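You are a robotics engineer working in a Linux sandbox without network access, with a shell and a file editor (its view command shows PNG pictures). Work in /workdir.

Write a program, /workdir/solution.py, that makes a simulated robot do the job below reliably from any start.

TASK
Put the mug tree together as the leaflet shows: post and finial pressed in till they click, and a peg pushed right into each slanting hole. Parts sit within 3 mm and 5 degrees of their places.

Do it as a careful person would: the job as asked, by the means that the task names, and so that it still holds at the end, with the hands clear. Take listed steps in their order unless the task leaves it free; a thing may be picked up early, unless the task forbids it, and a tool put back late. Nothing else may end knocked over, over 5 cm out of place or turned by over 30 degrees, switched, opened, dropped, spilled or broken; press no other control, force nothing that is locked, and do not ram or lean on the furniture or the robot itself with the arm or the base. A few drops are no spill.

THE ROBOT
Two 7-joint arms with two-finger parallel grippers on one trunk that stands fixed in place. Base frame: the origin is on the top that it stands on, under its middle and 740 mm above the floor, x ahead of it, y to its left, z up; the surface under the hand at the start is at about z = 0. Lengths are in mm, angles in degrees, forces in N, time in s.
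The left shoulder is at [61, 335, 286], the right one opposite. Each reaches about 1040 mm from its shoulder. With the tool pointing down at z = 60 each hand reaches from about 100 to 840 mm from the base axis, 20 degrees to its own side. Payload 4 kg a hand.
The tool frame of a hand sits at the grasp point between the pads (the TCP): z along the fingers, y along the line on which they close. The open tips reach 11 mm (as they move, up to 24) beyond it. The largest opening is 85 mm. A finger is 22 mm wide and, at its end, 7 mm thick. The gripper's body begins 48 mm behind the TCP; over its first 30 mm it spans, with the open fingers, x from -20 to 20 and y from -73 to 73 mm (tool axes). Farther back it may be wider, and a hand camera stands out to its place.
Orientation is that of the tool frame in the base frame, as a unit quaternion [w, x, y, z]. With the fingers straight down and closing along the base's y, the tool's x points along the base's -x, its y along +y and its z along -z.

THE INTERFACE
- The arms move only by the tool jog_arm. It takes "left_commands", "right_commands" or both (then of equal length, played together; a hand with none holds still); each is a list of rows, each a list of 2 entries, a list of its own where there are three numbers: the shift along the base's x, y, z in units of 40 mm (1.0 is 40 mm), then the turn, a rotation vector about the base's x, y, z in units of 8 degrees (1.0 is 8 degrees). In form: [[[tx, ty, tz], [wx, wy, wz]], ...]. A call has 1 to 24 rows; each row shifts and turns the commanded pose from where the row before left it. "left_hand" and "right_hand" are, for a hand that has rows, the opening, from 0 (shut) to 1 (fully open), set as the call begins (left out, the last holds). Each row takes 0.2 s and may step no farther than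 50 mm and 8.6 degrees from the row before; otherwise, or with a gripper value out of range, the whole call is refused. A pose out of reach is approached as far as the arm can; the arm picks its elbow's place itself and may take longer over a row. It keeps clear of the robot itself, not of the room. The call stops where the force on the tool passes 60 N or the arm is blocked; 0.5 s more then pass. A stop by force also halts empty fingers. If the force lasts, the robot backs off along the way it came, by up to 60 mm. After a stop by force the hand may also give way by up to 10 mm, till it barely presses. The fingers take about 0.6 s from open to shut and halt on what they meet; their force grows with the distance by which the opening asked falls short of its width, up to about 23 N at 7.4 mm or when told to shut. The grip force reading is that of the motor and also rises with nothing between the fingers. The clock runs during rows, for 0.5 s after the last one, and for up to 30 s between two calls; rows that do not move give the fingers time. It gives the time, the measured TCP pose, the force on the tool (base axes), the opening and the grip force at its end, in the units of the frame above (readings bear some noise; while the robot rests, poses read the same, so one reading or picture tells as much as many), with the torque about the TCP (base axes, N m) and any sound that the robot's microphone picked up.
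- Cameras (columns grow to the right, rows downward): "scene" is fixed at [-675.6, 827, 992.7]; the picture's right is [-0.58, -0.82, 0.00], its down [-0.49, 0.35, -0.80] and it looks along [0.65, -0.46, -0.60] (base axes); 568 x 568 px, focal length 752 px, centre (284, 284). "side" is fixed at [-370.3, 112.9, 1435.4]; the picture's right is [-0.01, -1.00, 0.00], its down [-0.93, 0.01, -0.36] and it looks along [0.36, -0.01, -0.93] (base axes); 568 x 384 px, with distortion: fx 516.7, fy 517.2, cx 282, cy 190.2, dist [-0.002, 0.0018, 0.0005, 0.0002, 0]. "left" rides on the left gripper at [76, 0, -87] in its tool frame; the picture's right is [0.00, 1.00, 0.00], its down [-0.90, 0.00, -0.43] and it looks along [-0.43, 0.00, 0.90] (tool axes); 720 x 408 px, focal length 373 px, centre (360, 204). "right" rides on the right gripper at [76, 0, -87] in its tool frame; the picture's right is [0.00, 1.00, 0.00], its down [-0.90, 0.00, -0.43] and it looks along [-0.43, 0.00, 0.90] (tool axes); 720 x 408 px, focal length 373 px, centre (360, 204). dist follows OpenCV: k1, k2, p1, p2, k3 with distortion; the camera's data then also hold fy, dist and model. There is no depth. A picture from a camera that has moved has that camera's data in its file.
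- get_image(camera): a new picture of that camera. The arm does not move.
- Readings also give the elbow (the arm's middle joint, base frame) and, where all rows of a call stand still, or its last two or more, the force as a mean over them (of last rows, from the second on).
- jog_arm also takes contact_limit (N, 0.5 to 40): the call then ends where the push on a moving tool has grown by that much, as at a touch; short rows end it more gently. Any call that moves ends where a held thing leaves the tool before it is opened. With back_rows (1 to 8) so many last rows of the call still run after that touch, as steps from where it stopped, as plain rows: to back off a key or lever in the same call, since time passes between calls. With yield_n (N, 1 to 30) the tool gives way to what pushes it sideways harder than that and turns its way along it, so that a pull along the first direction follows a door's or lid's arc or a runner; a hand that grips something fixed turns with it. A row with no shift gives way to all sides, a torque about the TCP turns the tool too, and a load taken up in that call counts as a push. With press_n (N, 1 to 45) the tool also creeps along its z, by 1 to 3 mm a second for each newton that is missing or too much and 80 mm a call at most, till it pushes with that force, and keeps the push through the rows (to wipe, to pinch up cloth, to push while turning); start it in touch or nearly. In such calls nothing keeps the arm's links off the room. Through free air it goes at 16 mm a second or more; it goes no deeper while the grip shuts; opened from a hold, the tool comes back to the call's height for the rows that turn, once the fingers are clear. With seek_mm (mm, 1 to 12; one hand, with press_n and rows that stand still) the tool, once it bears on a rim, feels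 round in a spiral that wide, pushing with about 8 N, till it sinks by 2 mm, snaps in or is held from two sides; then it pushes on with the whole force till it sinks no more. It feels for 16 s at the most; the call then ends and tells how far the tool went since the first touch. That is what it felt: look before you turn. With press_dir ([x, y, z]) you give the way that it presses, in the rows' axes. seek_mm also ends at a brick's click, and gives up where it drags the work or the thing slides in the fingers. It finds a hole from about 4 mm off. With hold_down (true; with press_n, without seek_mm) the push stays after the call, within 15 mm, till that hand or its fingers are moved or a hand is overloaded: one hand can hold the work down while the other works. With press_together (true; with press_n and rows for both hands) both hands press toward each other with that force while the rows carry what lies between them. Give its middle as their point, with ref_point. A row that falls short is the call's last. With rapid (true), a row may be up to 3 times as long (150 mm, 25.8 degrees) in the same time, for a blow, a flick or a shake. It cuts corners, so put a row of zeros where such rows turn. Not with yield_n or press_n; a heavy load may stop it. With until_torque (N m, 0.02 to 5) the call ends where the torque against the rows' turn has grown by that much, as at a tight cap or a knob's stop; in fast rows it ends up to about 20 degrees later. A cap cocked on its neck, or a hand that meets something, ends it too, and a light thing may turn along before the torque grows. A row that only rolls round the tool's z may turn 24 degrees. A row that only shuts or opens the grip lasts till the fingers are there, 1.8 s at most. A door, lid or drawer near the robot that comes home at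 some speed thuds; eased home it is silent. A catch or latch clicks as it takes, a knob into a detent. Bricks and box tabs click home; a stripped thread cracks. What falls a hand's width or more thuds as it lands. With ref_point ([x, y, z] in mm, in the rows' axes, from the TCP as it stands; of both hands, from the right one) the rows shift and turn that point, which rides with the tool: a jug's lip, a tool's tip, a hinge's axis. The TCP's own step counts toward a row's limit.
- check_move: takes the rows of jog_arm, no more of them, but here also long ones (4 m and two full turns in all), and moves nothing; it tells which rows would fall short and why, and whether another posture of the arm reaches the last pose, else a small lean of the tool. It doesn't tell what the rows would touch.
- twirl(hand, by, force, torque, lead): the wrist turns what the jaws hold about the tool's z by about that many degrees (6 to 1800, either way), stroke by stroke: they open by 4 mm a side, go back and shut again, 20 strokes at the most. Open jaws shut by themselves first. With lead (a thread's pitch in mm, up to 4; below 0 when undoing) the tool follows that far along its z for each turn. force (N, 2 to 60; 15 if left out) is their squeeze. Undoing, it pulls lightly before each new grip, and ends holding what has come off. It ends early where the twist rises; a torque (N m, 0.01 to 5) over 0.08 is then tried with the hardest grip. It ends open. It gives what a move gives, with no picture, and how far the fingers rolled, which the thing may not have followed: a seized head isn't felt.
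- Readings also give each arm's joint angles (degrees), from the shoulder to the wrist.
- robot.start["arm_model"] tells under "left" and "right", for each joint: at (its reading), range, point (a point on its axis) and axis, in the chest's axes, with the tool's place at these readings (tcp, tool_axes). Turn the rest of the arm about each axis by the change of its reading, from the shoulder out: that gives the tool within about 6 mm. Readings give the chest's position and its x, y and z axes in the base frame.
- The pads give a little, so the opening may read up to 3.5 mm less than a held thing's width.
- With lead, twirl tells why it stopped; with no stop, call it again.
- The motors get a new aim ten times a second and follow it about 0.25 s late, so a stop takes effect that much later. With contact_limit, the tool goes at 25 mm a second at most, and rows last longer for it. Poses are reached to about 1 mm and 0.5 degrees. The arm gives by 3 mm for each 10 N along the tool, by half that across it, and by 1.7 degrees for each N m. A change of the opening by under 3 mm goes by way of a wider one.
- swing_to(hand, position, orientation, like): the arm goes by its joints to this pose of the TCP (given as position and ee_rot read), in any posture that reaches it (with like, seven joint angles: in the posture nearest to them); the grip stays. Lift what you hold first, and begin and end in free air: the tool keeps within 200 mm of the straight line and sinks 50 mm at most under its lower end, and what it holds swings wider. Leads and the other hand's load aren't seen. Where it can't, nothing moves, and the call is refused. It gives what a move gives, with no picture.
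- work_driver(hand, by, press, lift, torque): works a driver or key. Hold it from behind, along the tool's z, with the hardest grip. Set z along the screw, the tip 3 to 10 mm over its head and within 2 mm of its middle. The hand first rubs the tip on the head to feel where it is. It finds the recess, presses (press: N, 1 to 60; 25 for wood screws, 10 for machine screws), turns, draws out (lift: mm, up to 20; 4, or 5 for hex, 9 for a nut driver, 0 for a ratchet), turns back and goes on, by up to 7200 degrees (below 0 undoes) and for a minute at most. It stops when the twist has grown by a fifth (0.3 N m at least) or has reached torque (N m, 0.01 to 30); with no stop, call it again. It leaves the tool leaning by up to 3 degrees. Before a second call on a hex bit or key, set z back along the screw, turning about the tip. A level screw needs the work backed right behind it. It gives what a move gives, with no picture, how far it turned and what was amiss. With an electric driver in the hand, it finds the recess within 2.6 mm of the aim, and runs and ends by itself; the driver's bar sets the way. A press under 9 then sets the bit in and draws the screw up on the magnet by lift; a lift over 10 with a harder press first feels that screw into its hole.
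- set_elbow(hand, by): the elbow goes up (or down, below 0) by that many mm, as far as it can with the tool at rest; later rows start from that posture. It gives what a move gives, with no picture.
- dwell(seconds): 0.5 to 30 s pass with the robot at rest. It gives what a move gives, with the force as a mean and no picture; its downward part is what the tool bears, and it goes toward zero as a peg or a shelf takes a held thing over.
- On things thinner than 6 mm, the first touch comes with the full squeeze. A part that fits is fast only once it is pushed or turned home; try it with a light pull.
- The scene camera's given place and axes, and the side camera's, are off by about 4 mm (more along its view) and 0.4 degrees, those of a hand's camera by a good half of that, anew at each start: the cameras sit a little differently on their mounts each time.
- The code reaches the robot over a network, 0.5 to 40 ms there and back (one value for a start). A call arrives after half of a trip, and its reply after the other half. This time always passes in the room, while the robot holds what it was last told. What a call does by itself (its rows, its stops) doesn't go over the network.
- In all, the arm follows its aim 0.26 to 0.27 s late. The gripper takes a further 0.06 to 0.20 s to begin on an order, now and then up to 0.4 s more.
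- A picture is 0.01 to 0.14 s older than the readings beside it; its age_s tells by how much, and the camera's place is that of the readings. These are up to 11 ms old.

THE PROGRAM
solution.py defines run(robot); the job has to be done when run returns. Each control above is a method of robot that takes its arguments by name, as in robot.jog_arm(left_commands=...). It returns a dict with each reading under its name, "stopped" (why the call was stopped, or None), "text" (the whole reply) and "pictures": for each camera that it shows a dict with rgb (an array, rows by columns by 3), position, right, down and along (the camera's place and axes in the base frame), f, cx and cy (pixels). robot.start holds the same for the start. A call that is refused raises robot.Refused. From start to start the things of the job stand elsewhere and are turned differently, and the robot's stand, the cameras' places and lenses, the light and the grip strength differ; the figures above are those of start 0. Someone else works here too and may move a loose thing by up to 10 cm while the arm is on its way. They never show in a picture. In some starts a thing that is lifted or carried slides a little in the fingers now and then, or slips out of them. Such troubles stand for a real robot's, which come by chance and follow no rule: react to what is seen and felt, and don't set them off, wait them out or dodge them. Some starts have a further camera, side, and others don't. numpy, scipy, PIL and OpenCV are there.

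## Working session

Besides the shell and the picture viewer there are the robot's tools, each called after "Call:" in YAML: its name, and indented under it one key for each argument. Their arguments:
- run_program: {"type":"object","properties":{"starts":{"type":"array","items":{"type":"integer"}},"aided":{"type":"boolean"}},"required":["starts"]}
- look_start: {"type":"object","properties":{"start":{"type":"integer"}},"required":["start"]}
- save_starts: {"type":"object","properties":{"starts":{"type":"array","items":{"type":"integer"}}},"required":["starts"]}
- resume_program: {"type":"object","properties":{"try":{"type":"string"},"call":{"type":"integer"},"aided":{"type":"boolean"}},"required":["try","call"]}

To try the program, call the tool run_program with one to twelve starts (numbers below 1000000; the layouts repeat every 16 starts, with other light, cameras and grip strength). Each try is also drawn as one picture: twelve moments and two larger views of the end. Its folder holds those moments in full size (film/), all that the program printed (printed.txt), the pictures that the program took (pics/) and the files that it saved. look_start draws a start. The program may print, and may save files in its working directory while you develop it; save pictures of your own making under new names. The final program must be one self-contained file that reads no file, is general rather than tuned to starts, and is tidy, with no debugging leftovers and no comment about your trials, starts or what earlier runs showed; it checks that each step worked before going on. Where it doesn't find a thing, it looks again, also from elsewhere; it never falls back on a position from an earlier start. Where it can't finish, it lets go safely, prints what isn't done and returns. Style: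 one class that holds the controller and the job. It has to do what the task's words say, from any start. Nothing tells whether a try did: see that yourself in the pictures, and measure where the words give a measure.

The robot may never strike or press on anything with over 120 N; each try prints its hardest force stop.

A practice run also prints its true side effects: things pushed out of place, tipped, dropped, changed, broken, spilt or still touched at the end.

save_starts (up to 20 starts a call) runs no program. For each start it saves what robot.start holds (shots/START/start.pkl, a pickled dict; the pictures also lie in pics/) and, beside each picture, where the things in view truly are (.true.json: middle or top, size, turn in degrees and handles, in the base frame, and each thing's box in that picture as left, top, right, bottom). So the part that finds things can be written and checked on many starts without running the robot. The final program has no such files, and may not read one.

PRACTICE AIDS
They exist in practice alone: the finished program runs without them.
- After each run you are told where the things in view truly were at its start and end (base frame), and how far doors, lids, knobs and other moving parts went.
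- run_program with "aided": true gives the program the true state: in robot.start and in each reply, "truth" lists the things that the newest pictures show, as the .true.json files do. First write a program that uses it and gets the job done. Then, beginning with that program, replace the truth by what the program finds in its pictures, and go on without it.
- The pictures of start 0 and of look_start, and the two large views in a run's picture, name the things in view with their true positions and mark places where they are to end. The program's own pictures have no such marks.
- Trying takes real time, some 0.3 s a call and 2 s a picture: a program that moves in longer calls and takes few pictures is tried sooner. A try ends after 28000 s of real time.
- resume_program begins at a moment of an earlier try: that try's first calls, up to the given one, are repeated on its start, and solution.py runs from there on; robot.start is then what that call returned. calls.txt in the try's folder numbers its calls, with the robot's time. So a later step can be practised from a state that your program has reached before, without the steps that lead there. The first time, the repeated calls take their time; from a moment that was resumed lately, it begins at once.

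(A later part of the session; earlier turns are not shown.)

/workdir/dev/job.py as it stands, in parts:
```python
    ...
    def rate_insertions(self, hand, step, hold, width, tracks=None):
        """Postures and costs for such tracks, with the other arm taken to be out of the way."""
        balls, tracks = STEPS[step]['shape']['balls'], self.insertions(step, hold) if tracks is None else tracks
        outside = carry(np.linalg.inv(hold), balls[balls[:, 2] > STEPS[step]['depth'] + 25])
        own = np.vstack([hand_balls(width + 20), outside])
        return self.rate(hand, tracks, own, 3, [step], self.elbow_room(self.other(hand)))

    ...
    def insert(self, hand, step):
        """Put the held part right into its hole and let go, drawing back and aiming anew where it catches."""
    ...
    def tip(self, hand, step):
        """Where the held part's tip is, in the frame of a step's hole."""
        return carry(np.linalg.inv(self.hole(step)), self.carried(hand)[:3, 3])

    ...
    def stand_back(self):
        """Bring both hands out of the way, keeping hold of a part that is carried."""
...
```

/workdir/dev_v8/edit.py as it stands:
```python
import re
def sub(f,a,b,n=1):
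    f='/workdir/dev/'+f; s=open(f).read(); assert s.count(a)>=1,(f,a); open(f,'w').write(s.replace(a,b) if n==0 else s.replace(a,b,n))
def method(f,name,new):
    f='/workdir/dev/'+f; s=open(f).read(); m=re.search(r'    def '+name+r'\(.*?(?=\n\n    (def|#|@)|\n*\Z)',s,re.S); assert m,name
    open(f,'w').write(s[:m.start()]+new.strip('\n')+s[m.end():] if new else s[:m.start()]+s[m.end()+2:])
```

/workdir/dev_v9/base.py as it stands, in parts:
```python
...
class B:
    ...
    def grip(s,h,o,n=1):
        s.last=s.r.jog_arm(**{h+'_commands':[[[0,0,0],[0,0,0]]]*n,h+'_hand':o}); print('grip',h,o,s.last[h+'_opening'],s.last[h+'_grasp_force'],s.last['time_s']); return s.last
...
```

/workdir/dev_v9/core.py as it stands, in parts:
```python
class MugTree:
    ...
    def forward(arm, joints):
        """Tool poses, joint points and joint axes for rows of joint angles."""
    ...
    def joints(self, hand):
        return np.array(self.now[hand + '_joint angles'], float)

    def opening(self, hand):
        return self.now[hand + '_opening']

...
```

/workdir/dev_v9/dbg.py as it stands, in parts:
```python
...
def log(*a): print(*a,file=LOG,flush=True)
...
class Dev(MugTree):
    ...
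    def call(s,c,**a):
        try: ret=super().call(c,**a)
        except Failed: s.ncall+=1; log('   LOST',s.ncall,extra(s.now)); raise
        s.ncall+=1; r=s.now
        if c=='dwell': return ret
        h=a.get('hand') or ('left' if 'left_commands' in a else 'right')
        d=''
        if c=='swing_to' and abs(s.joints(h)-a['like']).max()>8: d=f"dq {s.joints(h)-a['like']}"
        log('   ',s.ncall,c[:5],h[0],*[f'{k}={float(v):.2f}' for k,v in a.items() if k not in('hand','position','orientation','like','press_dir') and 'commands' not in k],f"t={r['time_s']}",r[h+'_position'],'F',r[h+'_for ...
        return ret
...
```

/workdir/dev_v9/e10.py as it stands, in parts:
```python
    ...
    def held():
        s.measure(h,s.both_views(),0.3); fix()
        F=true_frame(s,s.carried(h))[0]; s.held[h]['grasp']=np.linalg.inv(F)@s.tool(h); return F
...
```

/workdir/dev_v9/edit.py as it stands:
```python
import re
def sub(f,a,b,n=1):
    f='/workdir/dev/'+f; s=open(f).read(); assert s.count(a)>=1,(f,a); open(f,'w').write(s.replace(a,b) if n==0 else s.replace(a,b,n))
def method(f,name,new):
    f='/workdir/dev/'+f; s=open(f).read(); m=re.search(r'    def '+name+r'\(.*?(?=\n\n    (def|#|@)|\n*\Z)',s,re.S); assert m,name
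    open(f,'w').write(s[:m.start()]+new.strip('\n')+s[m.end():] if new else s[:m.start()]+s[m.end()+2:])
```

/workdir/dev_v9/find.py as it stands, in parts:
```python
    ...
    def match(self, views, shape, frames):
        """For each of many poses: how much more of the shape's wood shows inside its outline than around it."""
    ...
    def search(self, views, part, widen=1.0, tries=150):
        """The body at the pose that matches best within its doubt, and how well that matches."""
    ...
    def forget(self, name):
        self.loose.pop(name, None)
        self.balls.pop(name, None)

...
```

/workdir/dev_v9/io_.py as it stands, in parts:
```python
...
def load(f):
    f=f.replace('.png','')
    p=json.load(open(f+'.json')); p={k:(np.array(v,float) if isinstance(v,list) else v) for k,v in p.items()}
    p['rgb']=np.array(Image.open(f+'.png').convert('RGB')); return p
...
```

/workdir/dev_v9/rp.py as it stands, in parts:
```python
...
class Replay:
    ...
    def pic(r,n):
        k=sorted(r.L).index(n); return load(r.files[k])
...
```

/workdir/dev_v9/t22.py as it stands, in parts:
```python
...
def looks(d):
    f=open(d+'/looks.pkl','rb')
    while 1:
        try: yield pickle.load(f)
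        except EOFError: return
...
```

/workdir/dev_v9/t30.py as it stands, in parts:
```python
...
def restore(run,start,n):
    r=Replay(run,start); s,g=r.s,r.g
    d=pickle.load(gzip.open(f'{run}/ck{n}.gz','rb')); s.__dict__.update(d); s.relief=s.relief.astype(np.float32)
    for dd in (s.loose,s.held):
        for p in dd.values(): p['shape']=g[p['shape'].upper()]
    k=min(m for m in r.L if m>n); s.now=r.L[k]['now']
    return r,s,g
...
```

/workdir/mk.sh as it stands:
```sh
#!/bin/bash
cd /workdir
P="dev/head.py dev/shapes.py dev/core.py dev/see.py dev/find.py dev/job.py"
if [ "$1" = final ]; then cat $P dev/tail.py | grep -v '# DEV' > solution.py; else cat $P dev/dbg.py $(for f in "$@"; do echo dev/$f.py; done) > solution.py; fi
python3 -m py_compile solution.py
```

```bash
cd /workdir && sed -n 393,424p runs/040_start79/log.txt | cut -c1-260; echo ...; sed -n 463,484p runs/040_start79/log.txt | cut -c1-260; echo ...; sed -n 700,734p runs/040_start79/log.txt | cut -c1-260
```

```text
> carry_out upper peg 1 call 261 t=464.5
  effort [1.76]
> fetch upper peg 1 call 261 t=464.5
    262 jog_a r right_hand=0.42 t=466.8 [240.2, -732.1, 430.1] F [-0.6, -0.3, 0.2] o 35.7 q [-66, 18, 1, 62, 0, 100, 111]  
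  best right take the upper peg 1 [3.27 3.73 3.78] 4 4
    263 swing r t=470.4 [301.4, -495.0, 317.1] F [0.2, 0.3, 0.0] o 35.7 q [-45, 17, -20, 91, 8, 97, 57]  
    264 swing r t=473.8 [182.8, -378.9, 271.0] F [-0.3, -0.6, -0.1] o 35.7 q [-23, 16, -40, 119, 16, 95, 3]  
    265 swing r t=476.1 [182.4, -223.5, 115.9] F [-0.2, -0.8, 0.3] o 35.7 q [7, 44, -38, 119, 13, 70, -29]  
  fit97 [267] peg [ 147.6 -240.6    0.7] el 89.9 az 156.6 yaw 27.2 share 0.66/133 d [-0.77  0.79 -0.02  0.19  0.11  0.  ] err [-0.5  0.5  0.2] 0 -78.0
    268 jog_a r right_hand=0.42 t=478.0 [181.8, -222.4, 115.5] F [-0.5, -0.9, 0.1] o 35.7 q [7, 44, -38, 119, 13, 70, -29]  
    269 jog_a r contact_limit=8.00 t=480.8 [147.5, -240.7, 76.1] F [0.3, -1.3, -0.5] o 35.7 q [8, 48, -36, 126, 16, 59, -31]  
    270 jog_a r right_hand=0.00 t=481.7 [147.6, -240.7, 76.2] F [-0.4, 0.0, 0.4] o 14.4 q [8, 48, -36, 126, 16, 59, -31]  
    271 jog_a r t=483.2 [147.3, -241.0, 101.5] F [-0.5, -0.4, -0.1] o 14.4 q [7, 44, -38, 126, 13, 62, -30]  
    272 jog_a r t=484.6 [147.3, -241.1, 146.9] F [-0.3, -0.3, 0.4] o 14.4 q [4, 37, -42, 125, 10, 70, -28]  
  fit98 [274] peg [ 142.8 -243.    68. ] el 87.7 az 26.7 yaw 27.4 share 0.83/128 d [-0.63 -0.12  1.35 -0.01 -1.14  0.01] err [-2.6 -1.2 -2.5] 0 -78.0
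> offer right upper peg 1 call 274 t=485.6
  best right put in the upper peg 1 [1.21 1.23 1.43] 3 12
    275 swing r t=488.2 [190.5, -290.2, 226.1] F [-0.3, 0.0, 0.1] o 14.4 q [-33, 10, -62, 125, 8, 76, -38]  
    276 swing r t=489.6 [186.2, -319.4, 252.8] F [0.4, -0.4, 0.4] o 14.4 q [-49, -3, -71, 125, 8, 80, -46]  
    277 swing r t=492.4 [171.7, -330.8, 254.6] F [-0.3, 0.7, 0.0] o 14.4 q [-4, 7, -35, 124, 12, 86, -54]  
    278 swing r t=494.8 [171.3, -335.1, 269.8] F [0.2, 0.3, -0.2] o 14.4 q [-35, -5, -57, 125, 10, 85, -52]  
    279 swing r t=496.3 [171.0, -338.2, 272.0] F [0.4, -0.8, -0.1] o 14.4 q [-52, -11, -70, 125, 9, 84, -52]  
    280 swing r t=499.2 [166.7, -340.4, 268.6] F [-0.2, -1.0, 0.0] o 14.4 q [-8, 3, -37, 124, 12, 88, -57]  
    281 swing r t=502.4 [167.2, -339.6, 275.5] F [0.3, 0.3, -0.5] o 14.4 q [-37, -7, -59, 125, 10, 86, -55]  
    282 swing r t=503.9 [168.8, -339.9, 274.2] F [-0.4, -0.3, -0.1] o 14.4 q [-54, -12, -71, 125, 9, 84, -52]  
    283 swing r t=506.9 [165.3, -341.5, 269.9] F [0.7, -0.4, -0.1] o 14.4 q [-8, 3, -37, 124, 12, 88, -57]  
FAILED offer the right arm finds no way to put in the upper peg 1
> draw_out right upper peg 1 call 283 t=506.9
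    284 jog_a r t=510.0 [165.3, -341.5, 269.9] F [0.1, -0.6, -0.3] o 14.4 q [-8, 3, -37, 124, 12, 88, -57]  
< carry_out cpu 5.1
  best right stand aside [1.4  1.43 1.47] 40 96
    285 swing r t=513.8 [239.7, -732.1, 429.5] F [-1.1, 0.3, 0.2] o 14.4 q [-65, 18, 2, 62, -1, 100, -68]  
...
> carry_out upper peg 1 call 316 t=587.4
  effort [1.67]
> offer right upper peg 1 call 316 t=587.4
  best right put in the upper peg 1 [1.26 1.31 1.63] 3 12
    317 swing r t=594.0 [303.6, -469.8, 377.1] F [-0.5, 0.2, -1.1] o 14.4 q [-60, 0, -33, 94, 4, 91, -59]  
    318 swing r t=595.8 [253.6, -371.7, 323.5] F [0.6, -0.3, -0.6] o 14.4 q [-65, -8, -60, 110, 6, 87, -56]  
    319 swing r t=597.1 [214.0, -347.3, 294.0] F [-0.1, 0.4, 0.3] o 14.4 q [-68, -12, -72, 117, 7, 85, -53]  
    320 swing r t=600.2 [185.2, -340.2, 276.3] F [-0.1, -0.1, -0.5] o 14.4 q [-16, 2, -39, 121, 12, 89, -58]  
    321 swing r t=601.6 [180.0, -339.8, 270.6] F [-0.7, -0.8, -0.4] o 14.4 q [0, 6, -27, 122, 12, 90, -59]  
    322 swing r t=604.1 [173.4, -340.5, 277.5] F [0.7, -0.5, 0.4] o 14.4 q [-32, -5, -53, 124, 10, 86, -55]  
    323 swing r t=605.6 [171.3, -340.9, 276.5] F [-0.5, -0.6, -0.7] o 14.4 q [-50, -11, -68, 124, 9, 85, -53]  
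    324 swing r t=608.5 [165.8, -342.2, 269.8] F [0.5, -0.3, 0.0] o 14.4 q [-6, 3, -36, 125, 12, 89, -58]  
    325 swing r t=611.8 [165.6, -341.0, 275.8] F [-0.9, 0.3, -0.6] o 14.4 q [-34, -7, -56, 125, 10, 86, -54]  
    326 swing r t=613.3 [167.7, -340.6, 274.2] F [-0.2, -0.2, 0.9] o 14.4 q [-52, -12, -70, 125, 9, 84, -52]  
    327 swing r t=616.2 [164.7, -341.7, 269.1] F [-0.2, 0.2, -0.7] o 14.4 q [-11, 3, -40, 125, 12, 88, -58]  
    328 swing r t=618.5 [164.6, -432.2, 269.3] F [0.3, -0.2, 0.7] o 14.4 q [-22, -3, -28, 129, 22, 83, -38]  
    329 swing r t=620.6 [168.0, -454.8, 313.0] F [-0.3, 0.4, 0.6] o 14.4 q [-41, -10, -61, 133, 32, 86, -32]  
    330 swing r t=622.1 [177.9, -457.8, 340.0] F [0.5, 0.1, -1.1] o 14.4 q [-53, -15, -80, 135, 37, 86, -28]  
FAILED offer the right arm finds no way to put in the upper peg 1
> lay_down right call 330 t=622.1
  best right lay the part down [1.84 1.97 2.61] 5 1200
    331 swing r t=625.0 [178.0, -547.9, 339.7] F [0.5, -0.5, -0.2] o 14.4 q [-38, -12, -45, 142, 53, 76, -24]  
...
    510 jog_a r right_hand=0.00 t=1039.9 [285.6, -628.2, 27.2] F [0.7, -0.3, -0.6] o 15.0 q [-29, 38, 7, 127, 58, 21, -138]  
    511 jog_a r t=1041.5 [285.7, -628.7, 50.8] F [-0.4, -0.1, 0.2] o 15.0 q [-32, 34, 4, 127, 53, 26, -132]  
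    512 jog_a r t=1042.8 [285.8, -628.4, 96.5] F [-0.8, 0.0, -0.1] o 15.0 q [-37, 27, -3, 125, 46, 34, -123]  
  fit114 [514] peg [ 247.8 -702.9   74.3] el 1.3 az 62.8 yaw -109.1 share 0.86/144 d [-0.93  0.01  1.79 -0.1   2.12  0.18] err [ 0.1 -0.4 -0.7] 88 152.0
> offer right upper peg 1 call 514 t=1043.8
  best right put in the upper peg 1 [1.21 1.21 1.6 ] 3 12
    515 swing r t=1049.9 [203.3, -354.1, 372.6] F [-0.4, 1.0, 0.3] o 15.0 q [-12, -10, 1, 106, -1, 101, -50]  
    516 swing r t=1051.4 [177.8, -347.0, 286.8] F [0.4, 0.0, -0.2] o 15.0 q [-12, -11, 0, 123, -1, 86, -49]  
  best left watch from the side [2.18 2.26 2.29] 20 696
    519 swing l t=1057.4 [297.7, -293.3, 272.3] F [-2.0, -0.3, 0.0] o 85.3 q [41, 52, -3, 72, -73, 76, 38]  
  fit115 [518, 521] peg [ 193.1 -402.6  222.4] el 35.3 az 110.3 yaw -44.4 share 0.81/238 d [-0.99  0.05 -0.93 -0.11 -0.51  0.05] err [ 0.5 -0.5 -0.9] 55 -160.0
  fit115 [518, 521] tree [ 209.3 -442.1   -0. ] el 90.0 az 55.9 yaw -9.4 share 0.65/249 d [ 0.73  1.17 -0.03 -0.01  0.    0.  ] err [ 1.3  0.9 -0. ] 0 -9.0
  tip [ 0.37 -1.38 29.21] lean [0.29 0.24] tree tilt [0.   0.01]
    522 jog_a r contact_limit=6.00 t=1060.3 [185.5, -364.3, 272.3] F [0.0, 0.0, -0.8] o 15.0 q [-13, -9, 2, 124, 0, 82, -46]  
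  fit116 [524, 525] peg [ 201.2 -419.7  208.8] el 34.7 az 110.8 yaw -43.2 share 0.83/218 d [-2.38  0.1  -0.16 -0.14  0.79 -0.07] err [ 0.2  0.5 -0.8] 55 -159.0
  fit116 [524, 525] tree [ 208.6 -442.3   -0. ] el 89.9 az -134.5 yaw -9.4 share 0.71/299 d [-0.64 -0.26 -0.02  0.06 -0.04 -0.  ] err [ 0.5  0.6 -0. ] 0 -9.0
  tip [0.06 1.18 5.91] lean [-0.35 -0.18] tree tilt [-0.05 -0.05]
    526 jog_a r t=1062.5 [185.2, -365.6, 272.3] F [-0.9, 1.3, 0.1] o 15.0 q [-13, -9, 3, 124, 0, 82, -46]  
> slide right upper peg 1 call 526 t=1062.5
    527 jog_a r t=1063.9 [189.1, -376.3, 264.8] F [-0.1, 0.4, -1.3] o 15.0 q [-14, -7, 4, 124, 1, 80, -44]  
  fit117 [528, 529] peg [ 205.  -431.8  200.3] el 35.6 az 110.8 yaw -45.1 share 0.77/186 d [-0.4  -0.12 -0.2   0.16 -0.15  0.11] err [ 0.2  0.1 -0.8] 54 -159.0
  fit117 [528, 529] tree [ 209.1 -442.     0.1] el 89.8 az -101.0 yaw -9.4 share 0.71/331 d [ 0.41  0.28  0.14  0.16 -0.    0.  ] err [0.  0.6 0.1] 0 -9.0
  tip [-0.01  0.09 -9.11] lean [ 0.46 -0.17] tree tilt [-0.03 -0.16]
    530 jog_a r t=1065.2 [190.3, -378.3, 255.4] F [0.8, 0.9, 0.0] o 15.0 q [-13, -8, 2, 126, 3, 77, -49]  
    531 jog_a r right_hand=0.29 t=1066.9 [190.3, -378.4, 255.4] F [0.2, -0.3, 0.1] o 25.0 q [-13, -8, 2, 126, 3, 77, -49]  
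    532 jog_a r t=1068.4 [204.7, -379.5, 308.3] F [0.3, 0.7, -0.3] o 25.0 q [-13, -10, 1, 117, 3, 87, -49]  
  fit118 [534, 535] tree [ 208.8 -442.3    0.1] el 89.9 az -112.8 yaw -9.4 share 0.74/325 d [-0.3  -0.28  0.06  0.05 -0.01  0.  ] err [0.7 0.6 0.1] 0 -9.0
  fit119 [534, 535] peg [ 206.7 -437.8  195.9] el 31.5 az 110.4 yaw -69.4 share 0.91/191 d [-0.11  0.07  0.79 -0.24 -0.27 -0.  ] err [-0.5 -0.2  0.1] 58 -159.0
  judge upper peg 1 OK  [ 0.1 -0.2  0.4] sag 3.55 aside +0.11 TRUE tilt 58 roll +1.0 tree [(0.4)]
  best right stand aside [1.35 1.36 1.42] 40 96
    536 swing r t=1073.2 [240.1, -732.6, 430.1] F [0.5, -0.6, -0.8] o 25.0 q [-66, 18, 0, 62, 0, 100, -69]  
  best left stand aside [1.17 1.19 1.23] 24 96
    537 swing l t=1077.7 [240.5, -82.1, 429.9] F [0.7, 0.1, -0.5] o 85.3 q [65, 20, -2, 60, 0, 101, 23]  
    538 jog_a r right_hand=1.00 t=1079.0 [240.2, -732.4, 430.0] F [-0.6, -0.1, 0.8] o 85.2 q [-66, 18, 0, 62, 0, 100, -69]  
< carry_out cpu 7.8
```

```bash
cd /workdir && sed -n 272,292p runs/040_start79/calls.txt | cut -c1-250; cat runs/040_start79/printed.txt | head; ls runs/040_start79/ck*; sed -n 1,80p dev/rp.py; grep -h "dq" runs/040_*/log.txt | wc -l
```

```text
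272 484.6 s jog_arm
273 485.6 s dwell
274 485.6 s get_image
275 488.2 s swing_to
276 489.6 s swing_to
277 492.4 s swing_to
278 494.8 s swing_to
279 496.3 s swing_to
280 499.2 s swing_to
281 502.4 s swing_to
282 503.9 s swing_to
283 506.9 s swing_to
284 510.0 s jog_arm
285 513.8 s swing_to
286 517.6 s swing_to
287 518.6 s dwell
288 518.6 s get_image
289 523.8 s swing_to
290 528.6 s swing_to
291 529.6 s dwell
292 529.6 s get_image
Looking again, since the right arm finds no way to put in the upper peg 1.
Looking again, since the right arm finds no way to put in the upper peg 1.
Looking again, since the right arm finds no way to put in the upper peg 1.
Looking again, since the right arm finds no way to put in the upper peg 1.
The mug tree is put together.
runs/040_start79/ck136.gz
runs/040_start79/ck180.gz
runs/040_start79/ck219.gz
runs/040_start79/ck261.gz
runs/040_start79/ck316.gz
runs/040_start79/ck37.gz
runs/040_start79/ck381.gz
runs/040_start79/ck434.gz
runs/040_start79/ck503.gz
runs/040_start79/ck538.gz
runs/040_start79/ck590.gz
runs/040_start79/ck609.gz
runs/040_start79/ck647.gz
runs/040_start79/ck680.gz
runs/040_start79/ck714.gz
runs/040_start79/ck747.gz
runs/040_start79/ck78.gz
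"""replay of views from a run"""
from off import *
from t22 import looks
import gzip
class Replay:
    def __init__(s,run,start=0):
        s.run=run; s.L={L['n']:L for L in looks(run)}; s.g,s.s=offline(start,'core','see','find','job')
        s.files=sorted(f for f in glob.glob(run+'/pics/*.png') if not os.path.basename(f).startswith('000')); s.files.sort(key=lambda f:int(os.path.basename(f).split('_')[0]))
    def at(r,n):
        s,g,L=r.s,r.g,r.L[n]; s.now=L['now']; s.__dict__.update(pickle.loads(pickle.dumps(L['state'])))
        s.held={h:dict(shape=g[a.upper()],grasp=G,width=16,opening=36) for h,(a,G) in L['held'].items()}
        if s.tree is not None: s.set_tree(s.tree)
        return s
    def pic(r,n):
        k=sorted(r.L).index(n); return load(r.files[k])
    def view(r,n):
        keep=r.s.now; r.s.now=r.L[n]['now']; v=r.s.view(r.L[n]['hand'],r.pic(n)); r.s.now=keep; v['n']=n; return v
21
```

View /workdir/runs/040_start57/fit048.jpg

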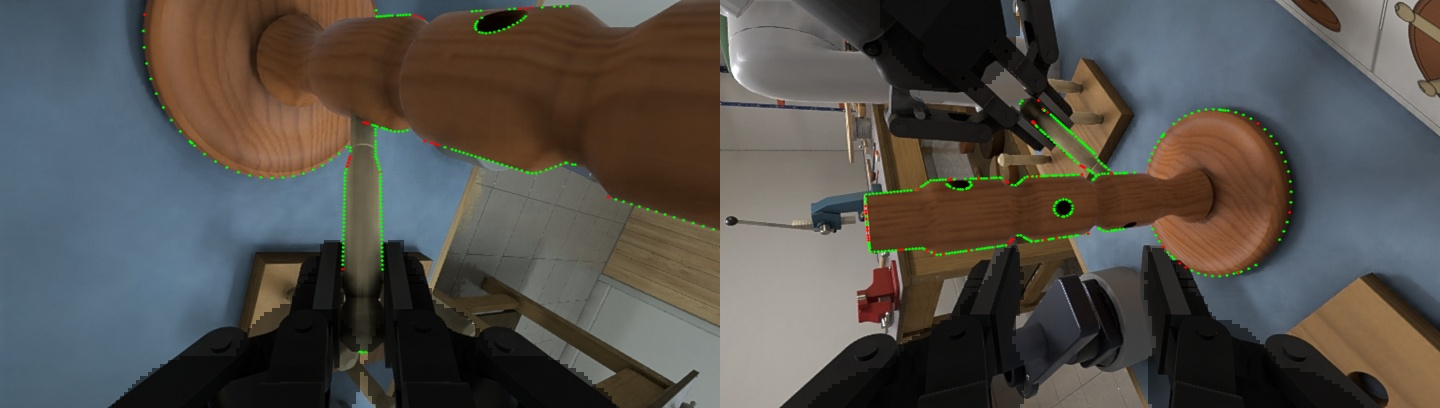

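View /workdir/runs/040_start57/fit047.jpg

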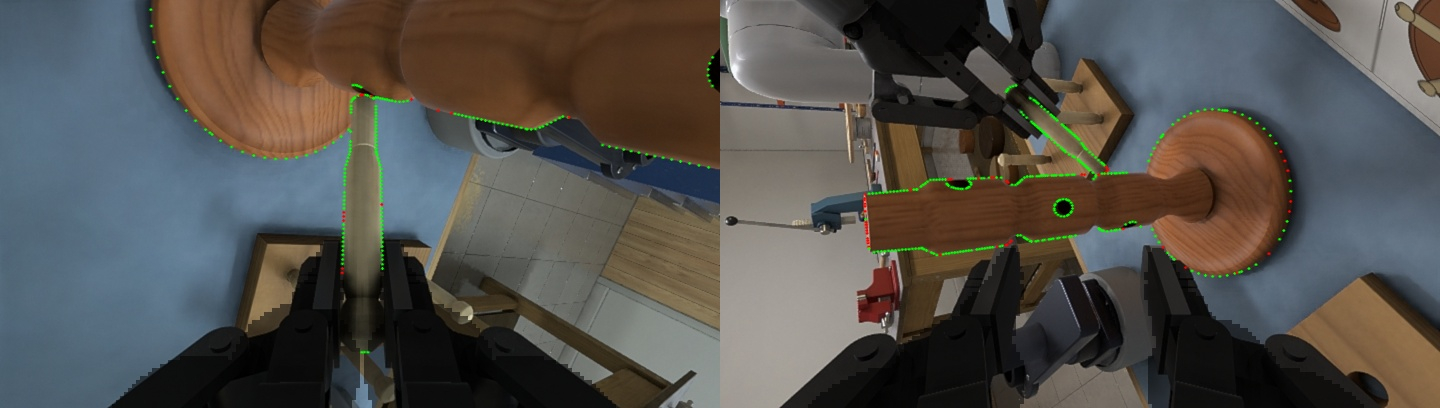

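```bash
cd /workdir/dev && cat > t51.py <<'EOF'
from rp import *
import re,sys
# angle about the peg axis between own and watcher views, against the outcome of the entry
rows=[]
for run in sorted(glob.glob('/workdir/runs/03[4-9]_*')+glob.glob('/workdir/runs/040_*')):
    L={l['n']:l for l in looks(run)}; lines=open(run+'/log.txt').read().split('\n')
    for i,l in enumerate(lines):
        if l.startswith('> slide'):
            blk=lines[i+1:i+7]; f=[x for x in blk if re.match(r'  fit\d+ \[\d+, \d+\] peg',x)]; t=[x for x in blk if x.startswith('  tip')]
            if not f or not t: continue
            a,b=map(int,re.search(r'\[(\d+), (\d+)\]',f[0]).groups())
            if a not in L or b not in L: continue
            P=np.array(re.search(r'peg \[(.*?)\]',f[0]).group(1).split(),float); el,az=map(float,re.search(r'el (\S+) az (\S+)',f[0]).groups())
            ax=np.array([np.cos(np.radians(az))*np.cos(np.radians(el)),np.sin(np.radians(az))*np.cos(np.radians(el)),np.sin(np.radians(el))])
            v=[L[k]['given'][:3,3]-P-35*ax for k in (a,b)]; v=[x-ax*(x@ax) for x in v]; v=[x/np.linalg.norm(x) for x in v]
            ang=np.degrees(np.arccos(abs(v[0]@v[1]))); tip=np.array(re.search(r'tip \[(.*?)\]',t[0]).group(1).split(),float)
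            bad=any(x.startswith('> draw_out') for x in blk)
            j=next((x for x in lines[i+1:i+30] if x.startswith('  judge')),'') if not bad else ''
            rows.append((ang,np.hypot(*tip[:2]),bad,'BAD' in j))
R=np.array(rows)
for lo,hi in ((0,15),(15,25),(25,35),(35,50),(50,70),(70,91)):
    k=(R[:,0]>=lo)&(R[:,0]<hi); print(lo,hi,k.sum(),'lateral',np.median(R[k,1]).round(2),'drawn',R[k,2].sum(),'judged bad',R[k,3].sum())
EOF
python3 t51.py; sed -n 770,802p ../runs/040_start79/log.txt | cut -c1-200 | grep -v swing
```

```text
0 15 43 lateral 1.4 drawn 14.0 judged bad 4.0
15 25 23 lateral 0.76 drawn 0.0 judged bad 2.0
25 35 16 lateral 0.56 drawn 1.0 judged bad 0.0
35 50 37 lateral 0.47 drawn 1.0 judged bad 0.0
50 70 98 lateral 0.46 drawn 0.0 judged bad 7.0
70 91 63 lateral 0.49 drawn 1.0 judged bad 5.0
    568 jog_a r t=1125.5 [253.7, -520.2, 310.1] F [-1.2, -0.1, -0.8] o 24.6 q [-42, 10, 0, 98, 3, 91, 143]  
  fit125 [570, 571] tree [ 208.5 -443.1    0. ] el 90.0 az 20.9 yaw -9.5 share 0.75/266 d [ 0.11 -0.11  0.03 -0.02  0.04 -0.  ] err [ 0.6 -0.1  0. ] 0 -9.0
  fit126 [570, 571] peg [ 210.4 -447.8  196.1] el 31.6 az -69.8 yaw 110.5 share 0.91/183 d [ 0.11  0.06 -1.79  0.24  0.07 -0.  ] err [ 0.5 -0.3  0.4] 58 1.0
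  judge upper peg 2 OK  [0.4 0.  0.6] sag 3.43 aside +0.32 TRUE tilt 58 roll -3.8 tree [(0.5)]
  best right stand aside [1.27 1.33 1.35] 40 96
  best left stand aside [1.16 1.21 1.23] 24 96
    574 jog_a r right_hand=1.00 t=1135.3 [239.9, -733.0, 430.5] F [0.3, 0.6, -0.8] o 85.2 q [-66, 18, 1, 62, 0, 100, 111]  
> inspect call 574 t=1135.3
  best left watch from the side [1.2  1.24 1.28] 137 1200
  best left watch from the side [2.92 2.95 3.  ] 137 1200
  best left stand aside [1.2  1.25 1.27] 24 96
  best right watch from the side [1.77 1.79 1.83] 351 1248
  best right watch from the side [3.19 3.21 3.28] 351 1248
  best right stand aside [1.44 1.5  1.5 ] 40 96
  fit127 [577, 580, 586] tree [ 208.  -443.     0.1] el 90.0 az -6.6 yaw -9.5 share 0.77/906 d [-0.53 -0.02  0.06 -0.    0.03 -0.01] err [ 0.1 -0.   0.1] 0 -9.0
  fit128 [577, 580, 586] tree [ 208.1 -443.1    0. ] el 90.0 az 47.8 yaw -14.0 share 0.77/901 d [ 0.11 -0.01  0.02 -0.02  0.01 -0.01] err [ 0.1 -0.   0. ] 0 -9.0
  judge lower peg 1 BAD [0.5 0.3 0.5] sag 5.61 aside +2.81 TRUE tilt 58 roll -1.2 tree [(1.2)]
  judge lower peg 2 OK  [0.6 0.3 0.6] sag 3.41 aside +0.08 TRUE tilt 58 roll +4.3 tree [(1.2)]
  judge middle peg 1 OK  [0.6 0.2 0.6] sag 3.62 aside -1.69 TRUE tilt 58 roll +4.9 tree [(1.2)]
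  judge middle peg 2 BAD [0.5 0.1 0.3] sag 4.44 aside +1.08 TRUE tilt 60 roll +13.7 tree [(1.2)]
  judge upper peg 1 OK  [0.6 0.2 0.1] sag 3.20 aside -0.77 TRUE tilt 58 roll +1.0 tree [(1.2)]
  judge upper peg 2 OK  [0.3 0.3 0.5] sag 3.41 aside -0.68 TRUE tilt 58 roll -3.8 tree [(1.2)]
< carry_out cpu 11.4
```

```bash
cd /workdir/dev && cat > t52.py <<'EOF'
from t30 import *
run='/workdir/runs/040_start79'
r,s,g=restore(run,15,261); s.now=r.L[274]['now']; s.held={'right':dict(shape=g['PEG'],grasp=r.L[287]['held']['right'][1],width=16,opening=36)}
for k in [k for k in s.loose if np.linalg.norm(s.loose[k]['frame'][:2,3]-(147.6,-240.6))<10]: s.forget(k)
j,c=s.rate_insertions('right','upper peg 1',s.held['right']['grasp'],16)
for k in np.argsort(c)[:3]:
    T,P,_=s.forward(s.arms['right'],j[k][None]); print(c[k].round(2),j[k].round(),T[0,:3,3].round(),P[0,3].round(),P[0,5].round(),P[0,1].round())
print(s.arms['right']['limits'])
ns=[n for n in sorted(r.L) if 574<n<592]; print(ns)
cv2.imwrite('/tmp/v.png',np.vstack([np.hstack([r.pic(n)['rgb'][...,::-1] for n in ns[k:k+2]]) for k in (0,2)]))
EOF
python3 t52.py
```

```text
Traceback (most recent call last):
  File "/workdir/dev/t52.py", line 3, in <module>
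    r,s,g=restore(run,15,261); s.now=r.L[274]['now']; s.held={'right':dict(shape=g['PEG'],grasp=r.L[287]['held']['right'][1],width=16,opening=36)}
                                                                                                ~~~^^^^^
KeyError: 287
```

```bash
cd /workdir/dev && sed -i 's/L\[287\]/L[288]/' t52.py && python3 t52.py
```

```text
1.21 [-71. -17. -84. 125.   8.  83. -50.] [ 171. -342.  269.] [   6. -210.  686.] [ 273. -194.  521.] [  55. -332.  286.]
1.23 [ 40.  17.   0. 124.  15.  93. -62.] [ 172. -341.  268.] [ 158. -255.  688.] [ 305. -124.  443.] [  63. -334.  286.]
1.43 [ 80.  37.  42. 126.  14.  89. -25.] [ 172. -341.  268.] [113. -77. 618.] [283. -65. 354.] [  65. -331.  286.]
[[-175.  175.]
 [-126.  126.]
 [-175.  175.]
 [   2.  145.]
 [-175.  175.]
 [-117.  117.]
 [-175.  175.]]
[577, 580, 586, 589]
```

View /tmp/v.png

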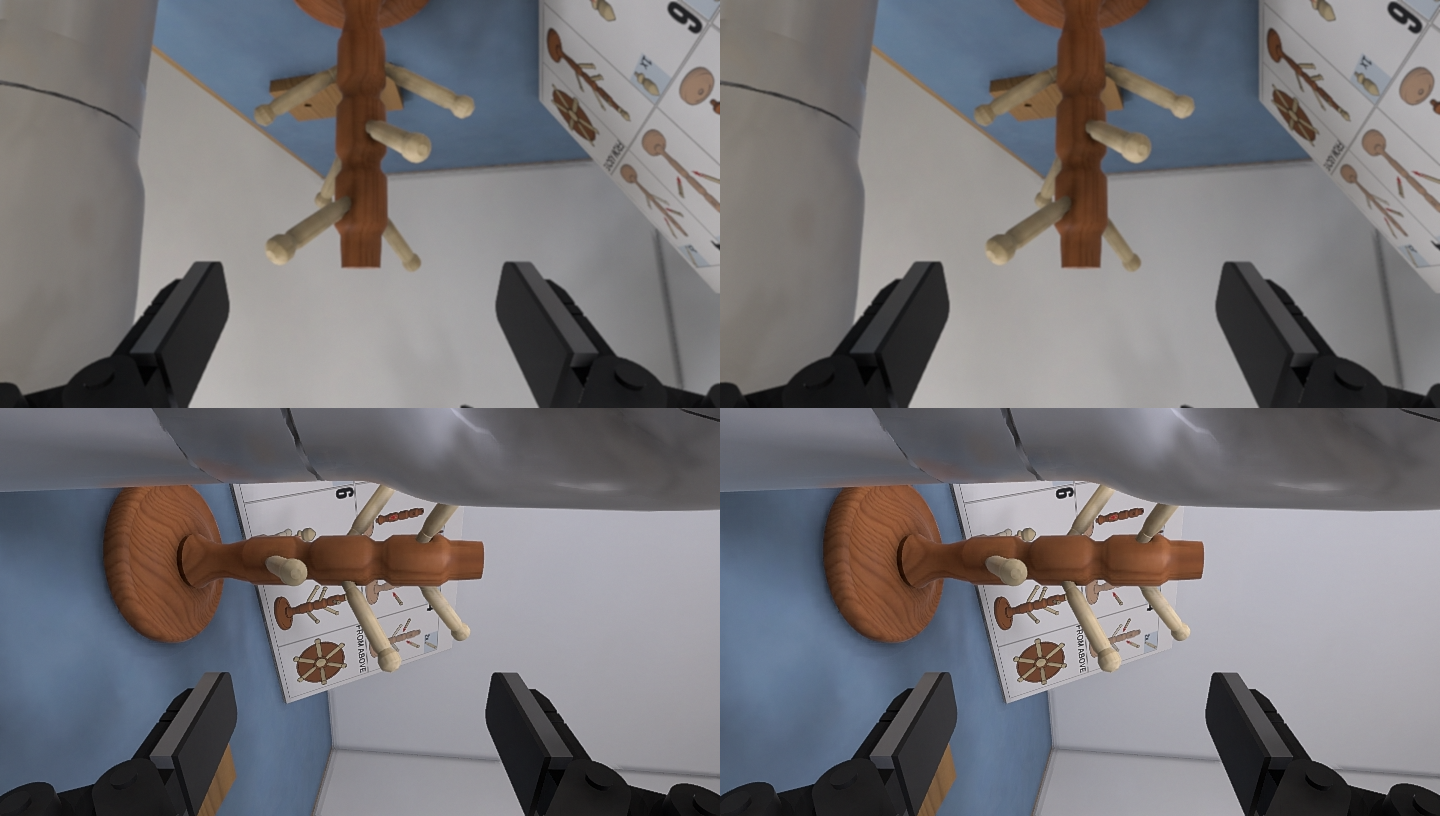

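```bash
cd /workdir && python3 - <<'EOF'
import sys; sys.path.insert(0,'/workdir/dev')
from edit import *
sub('dbg.py','''        except Failed: s.ncall+=1''','''        except s.robot.Refused as e: log('   REFUSED',c,np.round(a.get('like',0)),np.round(a.get('position',0)),str(e)[:200]); raise
        except Failed: s.ncall+=1''')
EOF
cat > dev/sw.py <<'EOF'
def run(robot):
    s=Dev(robot); s.stand_back(); h='right'
    def go(q):
        q=np.array(q,float); T=s.forward(s.arms[h],q[None])[0][0]; x,y,z,w=Rotation.from_matrix(T[:3,:3]).as_quat().tolist()
        try: s.call('swing_to',hand=h,position=T[:3,3].tolist(),orientation=[w,x,y,z],like=q.tolist()); print('ok',q,s.joints(h),s.now['right_elbow'],s.forward(s.arms[h],q[None])[1][0,3])
        except robot.Refused as e: print('REF',q,e)
    go([-60,0,-33,94,4,91,-59]); s.grip(h,14)
    for q in ([-65,-8,-60,110,6,87,-56],[-52,-11,-70,125,9,84,-52],[-71,-17,-84,125,8,83,-50],[-62,-14,-77,125,9,84,-51],[-8,3,-37,124,12,88,-57],[40,17,0,124,15,93,-62],[16,10,-18,124,13,90,-60],[4,6,-28,124,13,89,-58],[-12,-11,0,123,-1,86,-49],[40,17,0,124,15,93,-62],[80,37,42,126,14,89,-25],[-71,-17,-84,125,8,83,-50]): go(q)
EOF
./mk.sh sw
```

```text
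(no output)
```

Call:
run_program:
  starts: [79]
  aided: true

```text
start 79: the program ran to its end; ended at 39 s after 16 calls; force stops 0; side effects: none; picture: runs/041_start79/film.png
truly, at the start (base frame, mm): mug tree foot middle [205.0, -441.0, 11.0], turned -22.0 degrees; maple peg middle [148.0, -241.0, 45.0], turned -78.0 degrees; maple peg middle [159.0, -293.0, 45.0], turned -78.0 degrees; maple peg middle [201.0, -229.0, 45.0], turned -78.0 degrees; maple peg middle [213.0, -282.0, 45.0], turned -78.0 degrees; maple peg middle [255.0, -218.0, 45.0], turned -78.0 degrees; maple peg middle [267.0, -270.0, 45.0], turned -78.0 degrees; mug tree post middle [214.0, -722.0, 120.0], turned 105.0 degrees; maple finial middle [114.0, -778.0, 24.0], turned -180.0 degrees; leaflet middle [449.0, -496.0, 133.0], turned -80.0 degrees; leaflet middle [447.0, 70.0, 133.0], turned -90.0 degrees; post board middle [128.0, -630.0, 9.0], turned -90.0 degrees; yellow pen blank middle [255.0, -80.0, 40.0], turned -90.0 degrees; end bushing middle [207.0, -80.0, 27.0], turned -90.0 degrees
truly, at the end (base frame, mm): mug tree foot middle [205.0, -441.0, 11.0], turned -22.0 degrees; maple peg middle [148.0, -241.0, 45.0], turned -78.0 degrees; maple peg middle [159.0, -293.0, 45.0], turned -78.0 degrees; maple peg middle [201.0, -229.0, 45.0], turned -78.0 degrees; maple peg middle [213.0, -282.0, 45.0], turned -78.0 degrees; maple peg middle [255.0, -218.0, 45.0], turned -78.0 degrees; maple peg middle [267.0, -270.0, 45.0], turned -78.0 degrees; mug tree post middle [214.0, -722.0, 120.0], turned 105.0 degrees; maple finial middle [114.0, -778.0, 24.0], turned -180.0 degrees; dowel board middle [207.0, -255.0, 9.0], turned -78.0 degrees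; knurled mandrel nut middle [198.0, -155.0, 8.0], turned -90.0 degrees; leaflet middle [447.0, 70.0, 133.0], turned -90.0 degrees; end bushing middle [207.0, -80.0, 27.0], turned -90.0 degrees; black spacer middle [159.0, -80.0, 25.0], turned -90.0 degrees; yellow pen blank middle [255.0, -80.0, 40.0], turned -90.0 degrees; nylon washer middle [111.0, -80.0, 29.0], turned -90.0 degrees
ok [-60.   0. -33.  94.   4.  91. -59.] [-51.2  -0.2 -24.3  94.2   3.9  91.  -59.2] [52.7, -330.4, 706.9] [  52.56 -330.35  706.59]
ok [-65.  -8. -60. 110.   6.  87. -56.] [-64.4  -7.9 -59.6 110.1   6.1  87.  -56.2] [26.7, -278.5, 700.3] [  25.03 -275.74  701.73]
ok [-52. -11. -70. 125.   9.  84. -52.] [-50.8 -10.5 -69.6 125.1   9.2  84.1 -52.8] [2.0, -270.8, 700.3] [  -0.73 -268.13  697.72]
ok [-71. -17. -84. 125.   8.  83. -50.] [-70.9 -18.1 -82.4 125.1   7.5  82.7 -48.1] [5.3, -206.3, 683.9] [   7.36 -211.7   686.36]
ok [-62. -14. -77. 125.   9.  84. -51.] [-62.  -14.3 -76.5 125.    8.9  84.  -50.6] [0.2, -238.5, 690.0] [   0.14 -239.78  692.59]
ok [ -8.   3. -37. 124.  12.  88. -57.] [ -6.8   2.7 -35.5 124.1  11.9  87.9 -57. ] [73.8, -338.1, 706.4] [  76.96 -339.26  706.22]
ok [ 40.  17.   0. 124.  15.  93. -62.] [ 39.6  16.8  -0.5 124.   15.   93.  -62.1] [157.5, -259.0, 691.1] [ 157.58 -255.16  688.21]
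ok [ 16.  10. -18. 124.  13.  90. -60.] [ 16.9   9.7 -17.  124.1  13.   89.8 -59.8] [131.7, -313.0, 699.5] [ 129.81 -315.99  700.54]
ok [  4.   6. -28. 124.  13.  89. -58.] [  5.2   5.9 -26.6 124.1  12.9  88.9 -57.6] [101.7, -332.7, 703.2] [ 101.21 -333.38  704.6 ]
ok [-12. -11.   0. 123.  -1.  86. -49.] [-12.3 -11.   -0.1 122.9  -1.   86.1 -48.7] [-19.9, -320.3, 698.8] [ -19.8  -318.69  698.86]
ok [ 40.  17.   0. 124.  15.  93. -62.] [ 39.2  17.1  -0.7 124.   15.1  93.  -62.1] [159.6, -255.3, 688.1] [ 157.58 -255.16  688.21]
ok [ 80.  37.  42. 126.  14.  89. -25.] [ 78.8  36.1  40.  126.   14.3  89.3 -26.4] [114.8, -84.8, 623.9] [111.35 -78.58 619.3 ]
ok [-71. -17. -84. 125.   8.  83. -50.] [-70.9 -18.2 -82.6 125.    7.5  82.8 -48.3] [4.0, -200.3, 682.1] [   7.36 -211.7   686.36]
```

```bash
cd /workdir && cat > dev/sw.py <<'EOF'
def run(robot):
    import gzip
    s=Dev.__new__(Dev); s.robot,s.now=robot,robot.start; s.__dict__.update(pickle.load(gzip.open('/workdir/runs/040_start79/ck261.gz','rb'))); h='right'
    def go(q):
        q=np.array(q,float); T=s.forward(s.arms[h],q[None])[0][0]; x,y,z,w=Rotation.from_matrix(T[:3,:3]).as_quat().tolist()
        try: s.call('swing_to',hand=h,position=T[:3,3].tolist(),orientation=[w,x,y,z],like=q.tolist()); print('ok',q,s.joints(h),s.now['right_position'],s.now['right_opening'])
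        except robot.Refused as e: print('REF',q,T[:3,3],e)
    print(s.joints('left'),s.joints(h),s.opening(h))
    for q in ([-71,-17,-84,125,8,83,-50],[-62,-14,-77,125,9,84,-51],[-8,3,-37,124,12,88,-57],[40,17,0,124,15,93,-62],[16,10,-18,124,13,90,-60],[4,6,-28,124,13,89,-58],[-12,-11,0,123,-1,86,-49]): go(q)
EOF
./mk.sh sw
```

```text
(no output)
```

Call:
resume_program:
  try: "040_start79"
  call: 279
  aided: true

```text
start 79: the program ran to its end; ended at 504 s after 7 calls; force stops 0; side effects: mt peg0 is still touched; picture: runs/042_start79/film.png
truly, at the start (base frame, mm): mug tree foot middle [205.0, -441.0, 11.0], turned -22.0 degrees; maple peg middle [148.0, -241.0, 45.0], turned -78.0 degrees; maple peg middle [159.0, -293.0, 45.0], turned -78.0 degrees; maple peg middle [201.0, -229.0, 45.0], turned -78.0 degrees; maple peg middle [213.0, -282.0, 45.0], turned -78.0 degrees; maple peg middle [255.0, -218.0, 45.0], turned -78.0 degrees; maple peg middle [267.0, -270.0, 45.0], turned -78.0 degrees; mug tree post middle [214.0, -722.0, 120.0], turned 105.0 degrees; maple finial middle [114.0, -778.0, 24.0], turned -180.0 degrees; leaflet middle [449.0, -496.0, 133.0], turned -80.0 degrees; leaflet middle [447.0, 70.0, 133.0], turned -90.0 degrees; post board middle [128.0, -630.0, 9.0], turned -90.0 degrees; yellow pen blank middle [255.0, -80.0, 40.0], turned -90.0 degrees; end bushing middle [207.0, -80.0, 27.0], turned -90.0 degrees
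truly, at the end (base frame, mm): mug tree foot middle [208.0, -442.0, 11.0], turned -61.0 degrees; maple peg middle [177.0, -366.0, 261.0], turned -163.0 degrees; maple peg middle [159.0, -293.0, 45.0], turned -78.0 degrees; maple peg middle [182.0, -475.0, 165.0], turned -39.0 degrees; maple peg middle [235.0, -408.0, 165.0], turned 159.0 degrees; maple peg middle [162.0, -437.0, 112.0], turned 171.0 degrees; maple peg middle [263.0, -448.0, 105.0], turned -141.0 degrees; mug tree post middle [208.0, -442.0, 126.0], turned -8.0 degrees; maple finial middle [114.0, -778.0, 24.0], turned -180.0 degrees; dowel board middle [207.0, -255.0, 9.0], turned -78.0 degrees; knurled mandrel nut middle [198.0, -155.0, 8.0], turned -90.0 degrees; leaflet middle [449.0, -496.0, 133.0], turned -80.0 degrees; end bushing middle [207.0, -80.0, 27.0], turned -90.0 degrees; yellow pen blank middle [255.0, -80.0, 40.0], turned -90.0 degrees; black spacer middle [159.0, -80.0, 25.0], turned -90.0 degrees; nylon washer middle [111.0, -80.0, 29.0], turned -90.0 degrees
[ 66.9  19.5   1.1  60.   -0.3 100.5  69.2] [-52.3 -10.7 -70.3 124.6   8.9  83.9 -51.7] 14.4
ok [-71. -17. -84. 125.   8.  83. -50.] [-71.1 -18.2 -83.  125.    7.5  82.8 -48.2] [168.7, -343.9, 268.9] 14.4
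ok [-62. -14. -77. 125.   9.  84. -51.] [-61.7 -14.2 -76.4 125.    8.9  83.9 -50.5] [167.1, -345.2, 273.9] 14.4
ok [ -8.   3. -37. 124.  12.  88. -57.] [ -9.5   3.  -38.2 124.   12.   87.9 -56.8] [170.4, -338.0, 268.1] 14.4
REF [ 40.  17.   0. 124.  15.  93. -62.] [ 170.56 -339.91  268.58] it found no way there; nothing moved
REF [ 16.  10. -18. 124.  13.  90. -60.] [ 168.49 -337.59  262.61] it found no way there; nothing moved
REF [  4.   6. -28. 124.  13.  89. -58.] [ 170.9  -338.8   266.13] it found no way there; nothing moved
ok [-12. -11.   0. 123.  -1.  86. -49.] [-12.1 -11.1  -0.2 123.1  -0.9  85.9 -49.3] [173.7, -347.9, 286.8] 14.4
```

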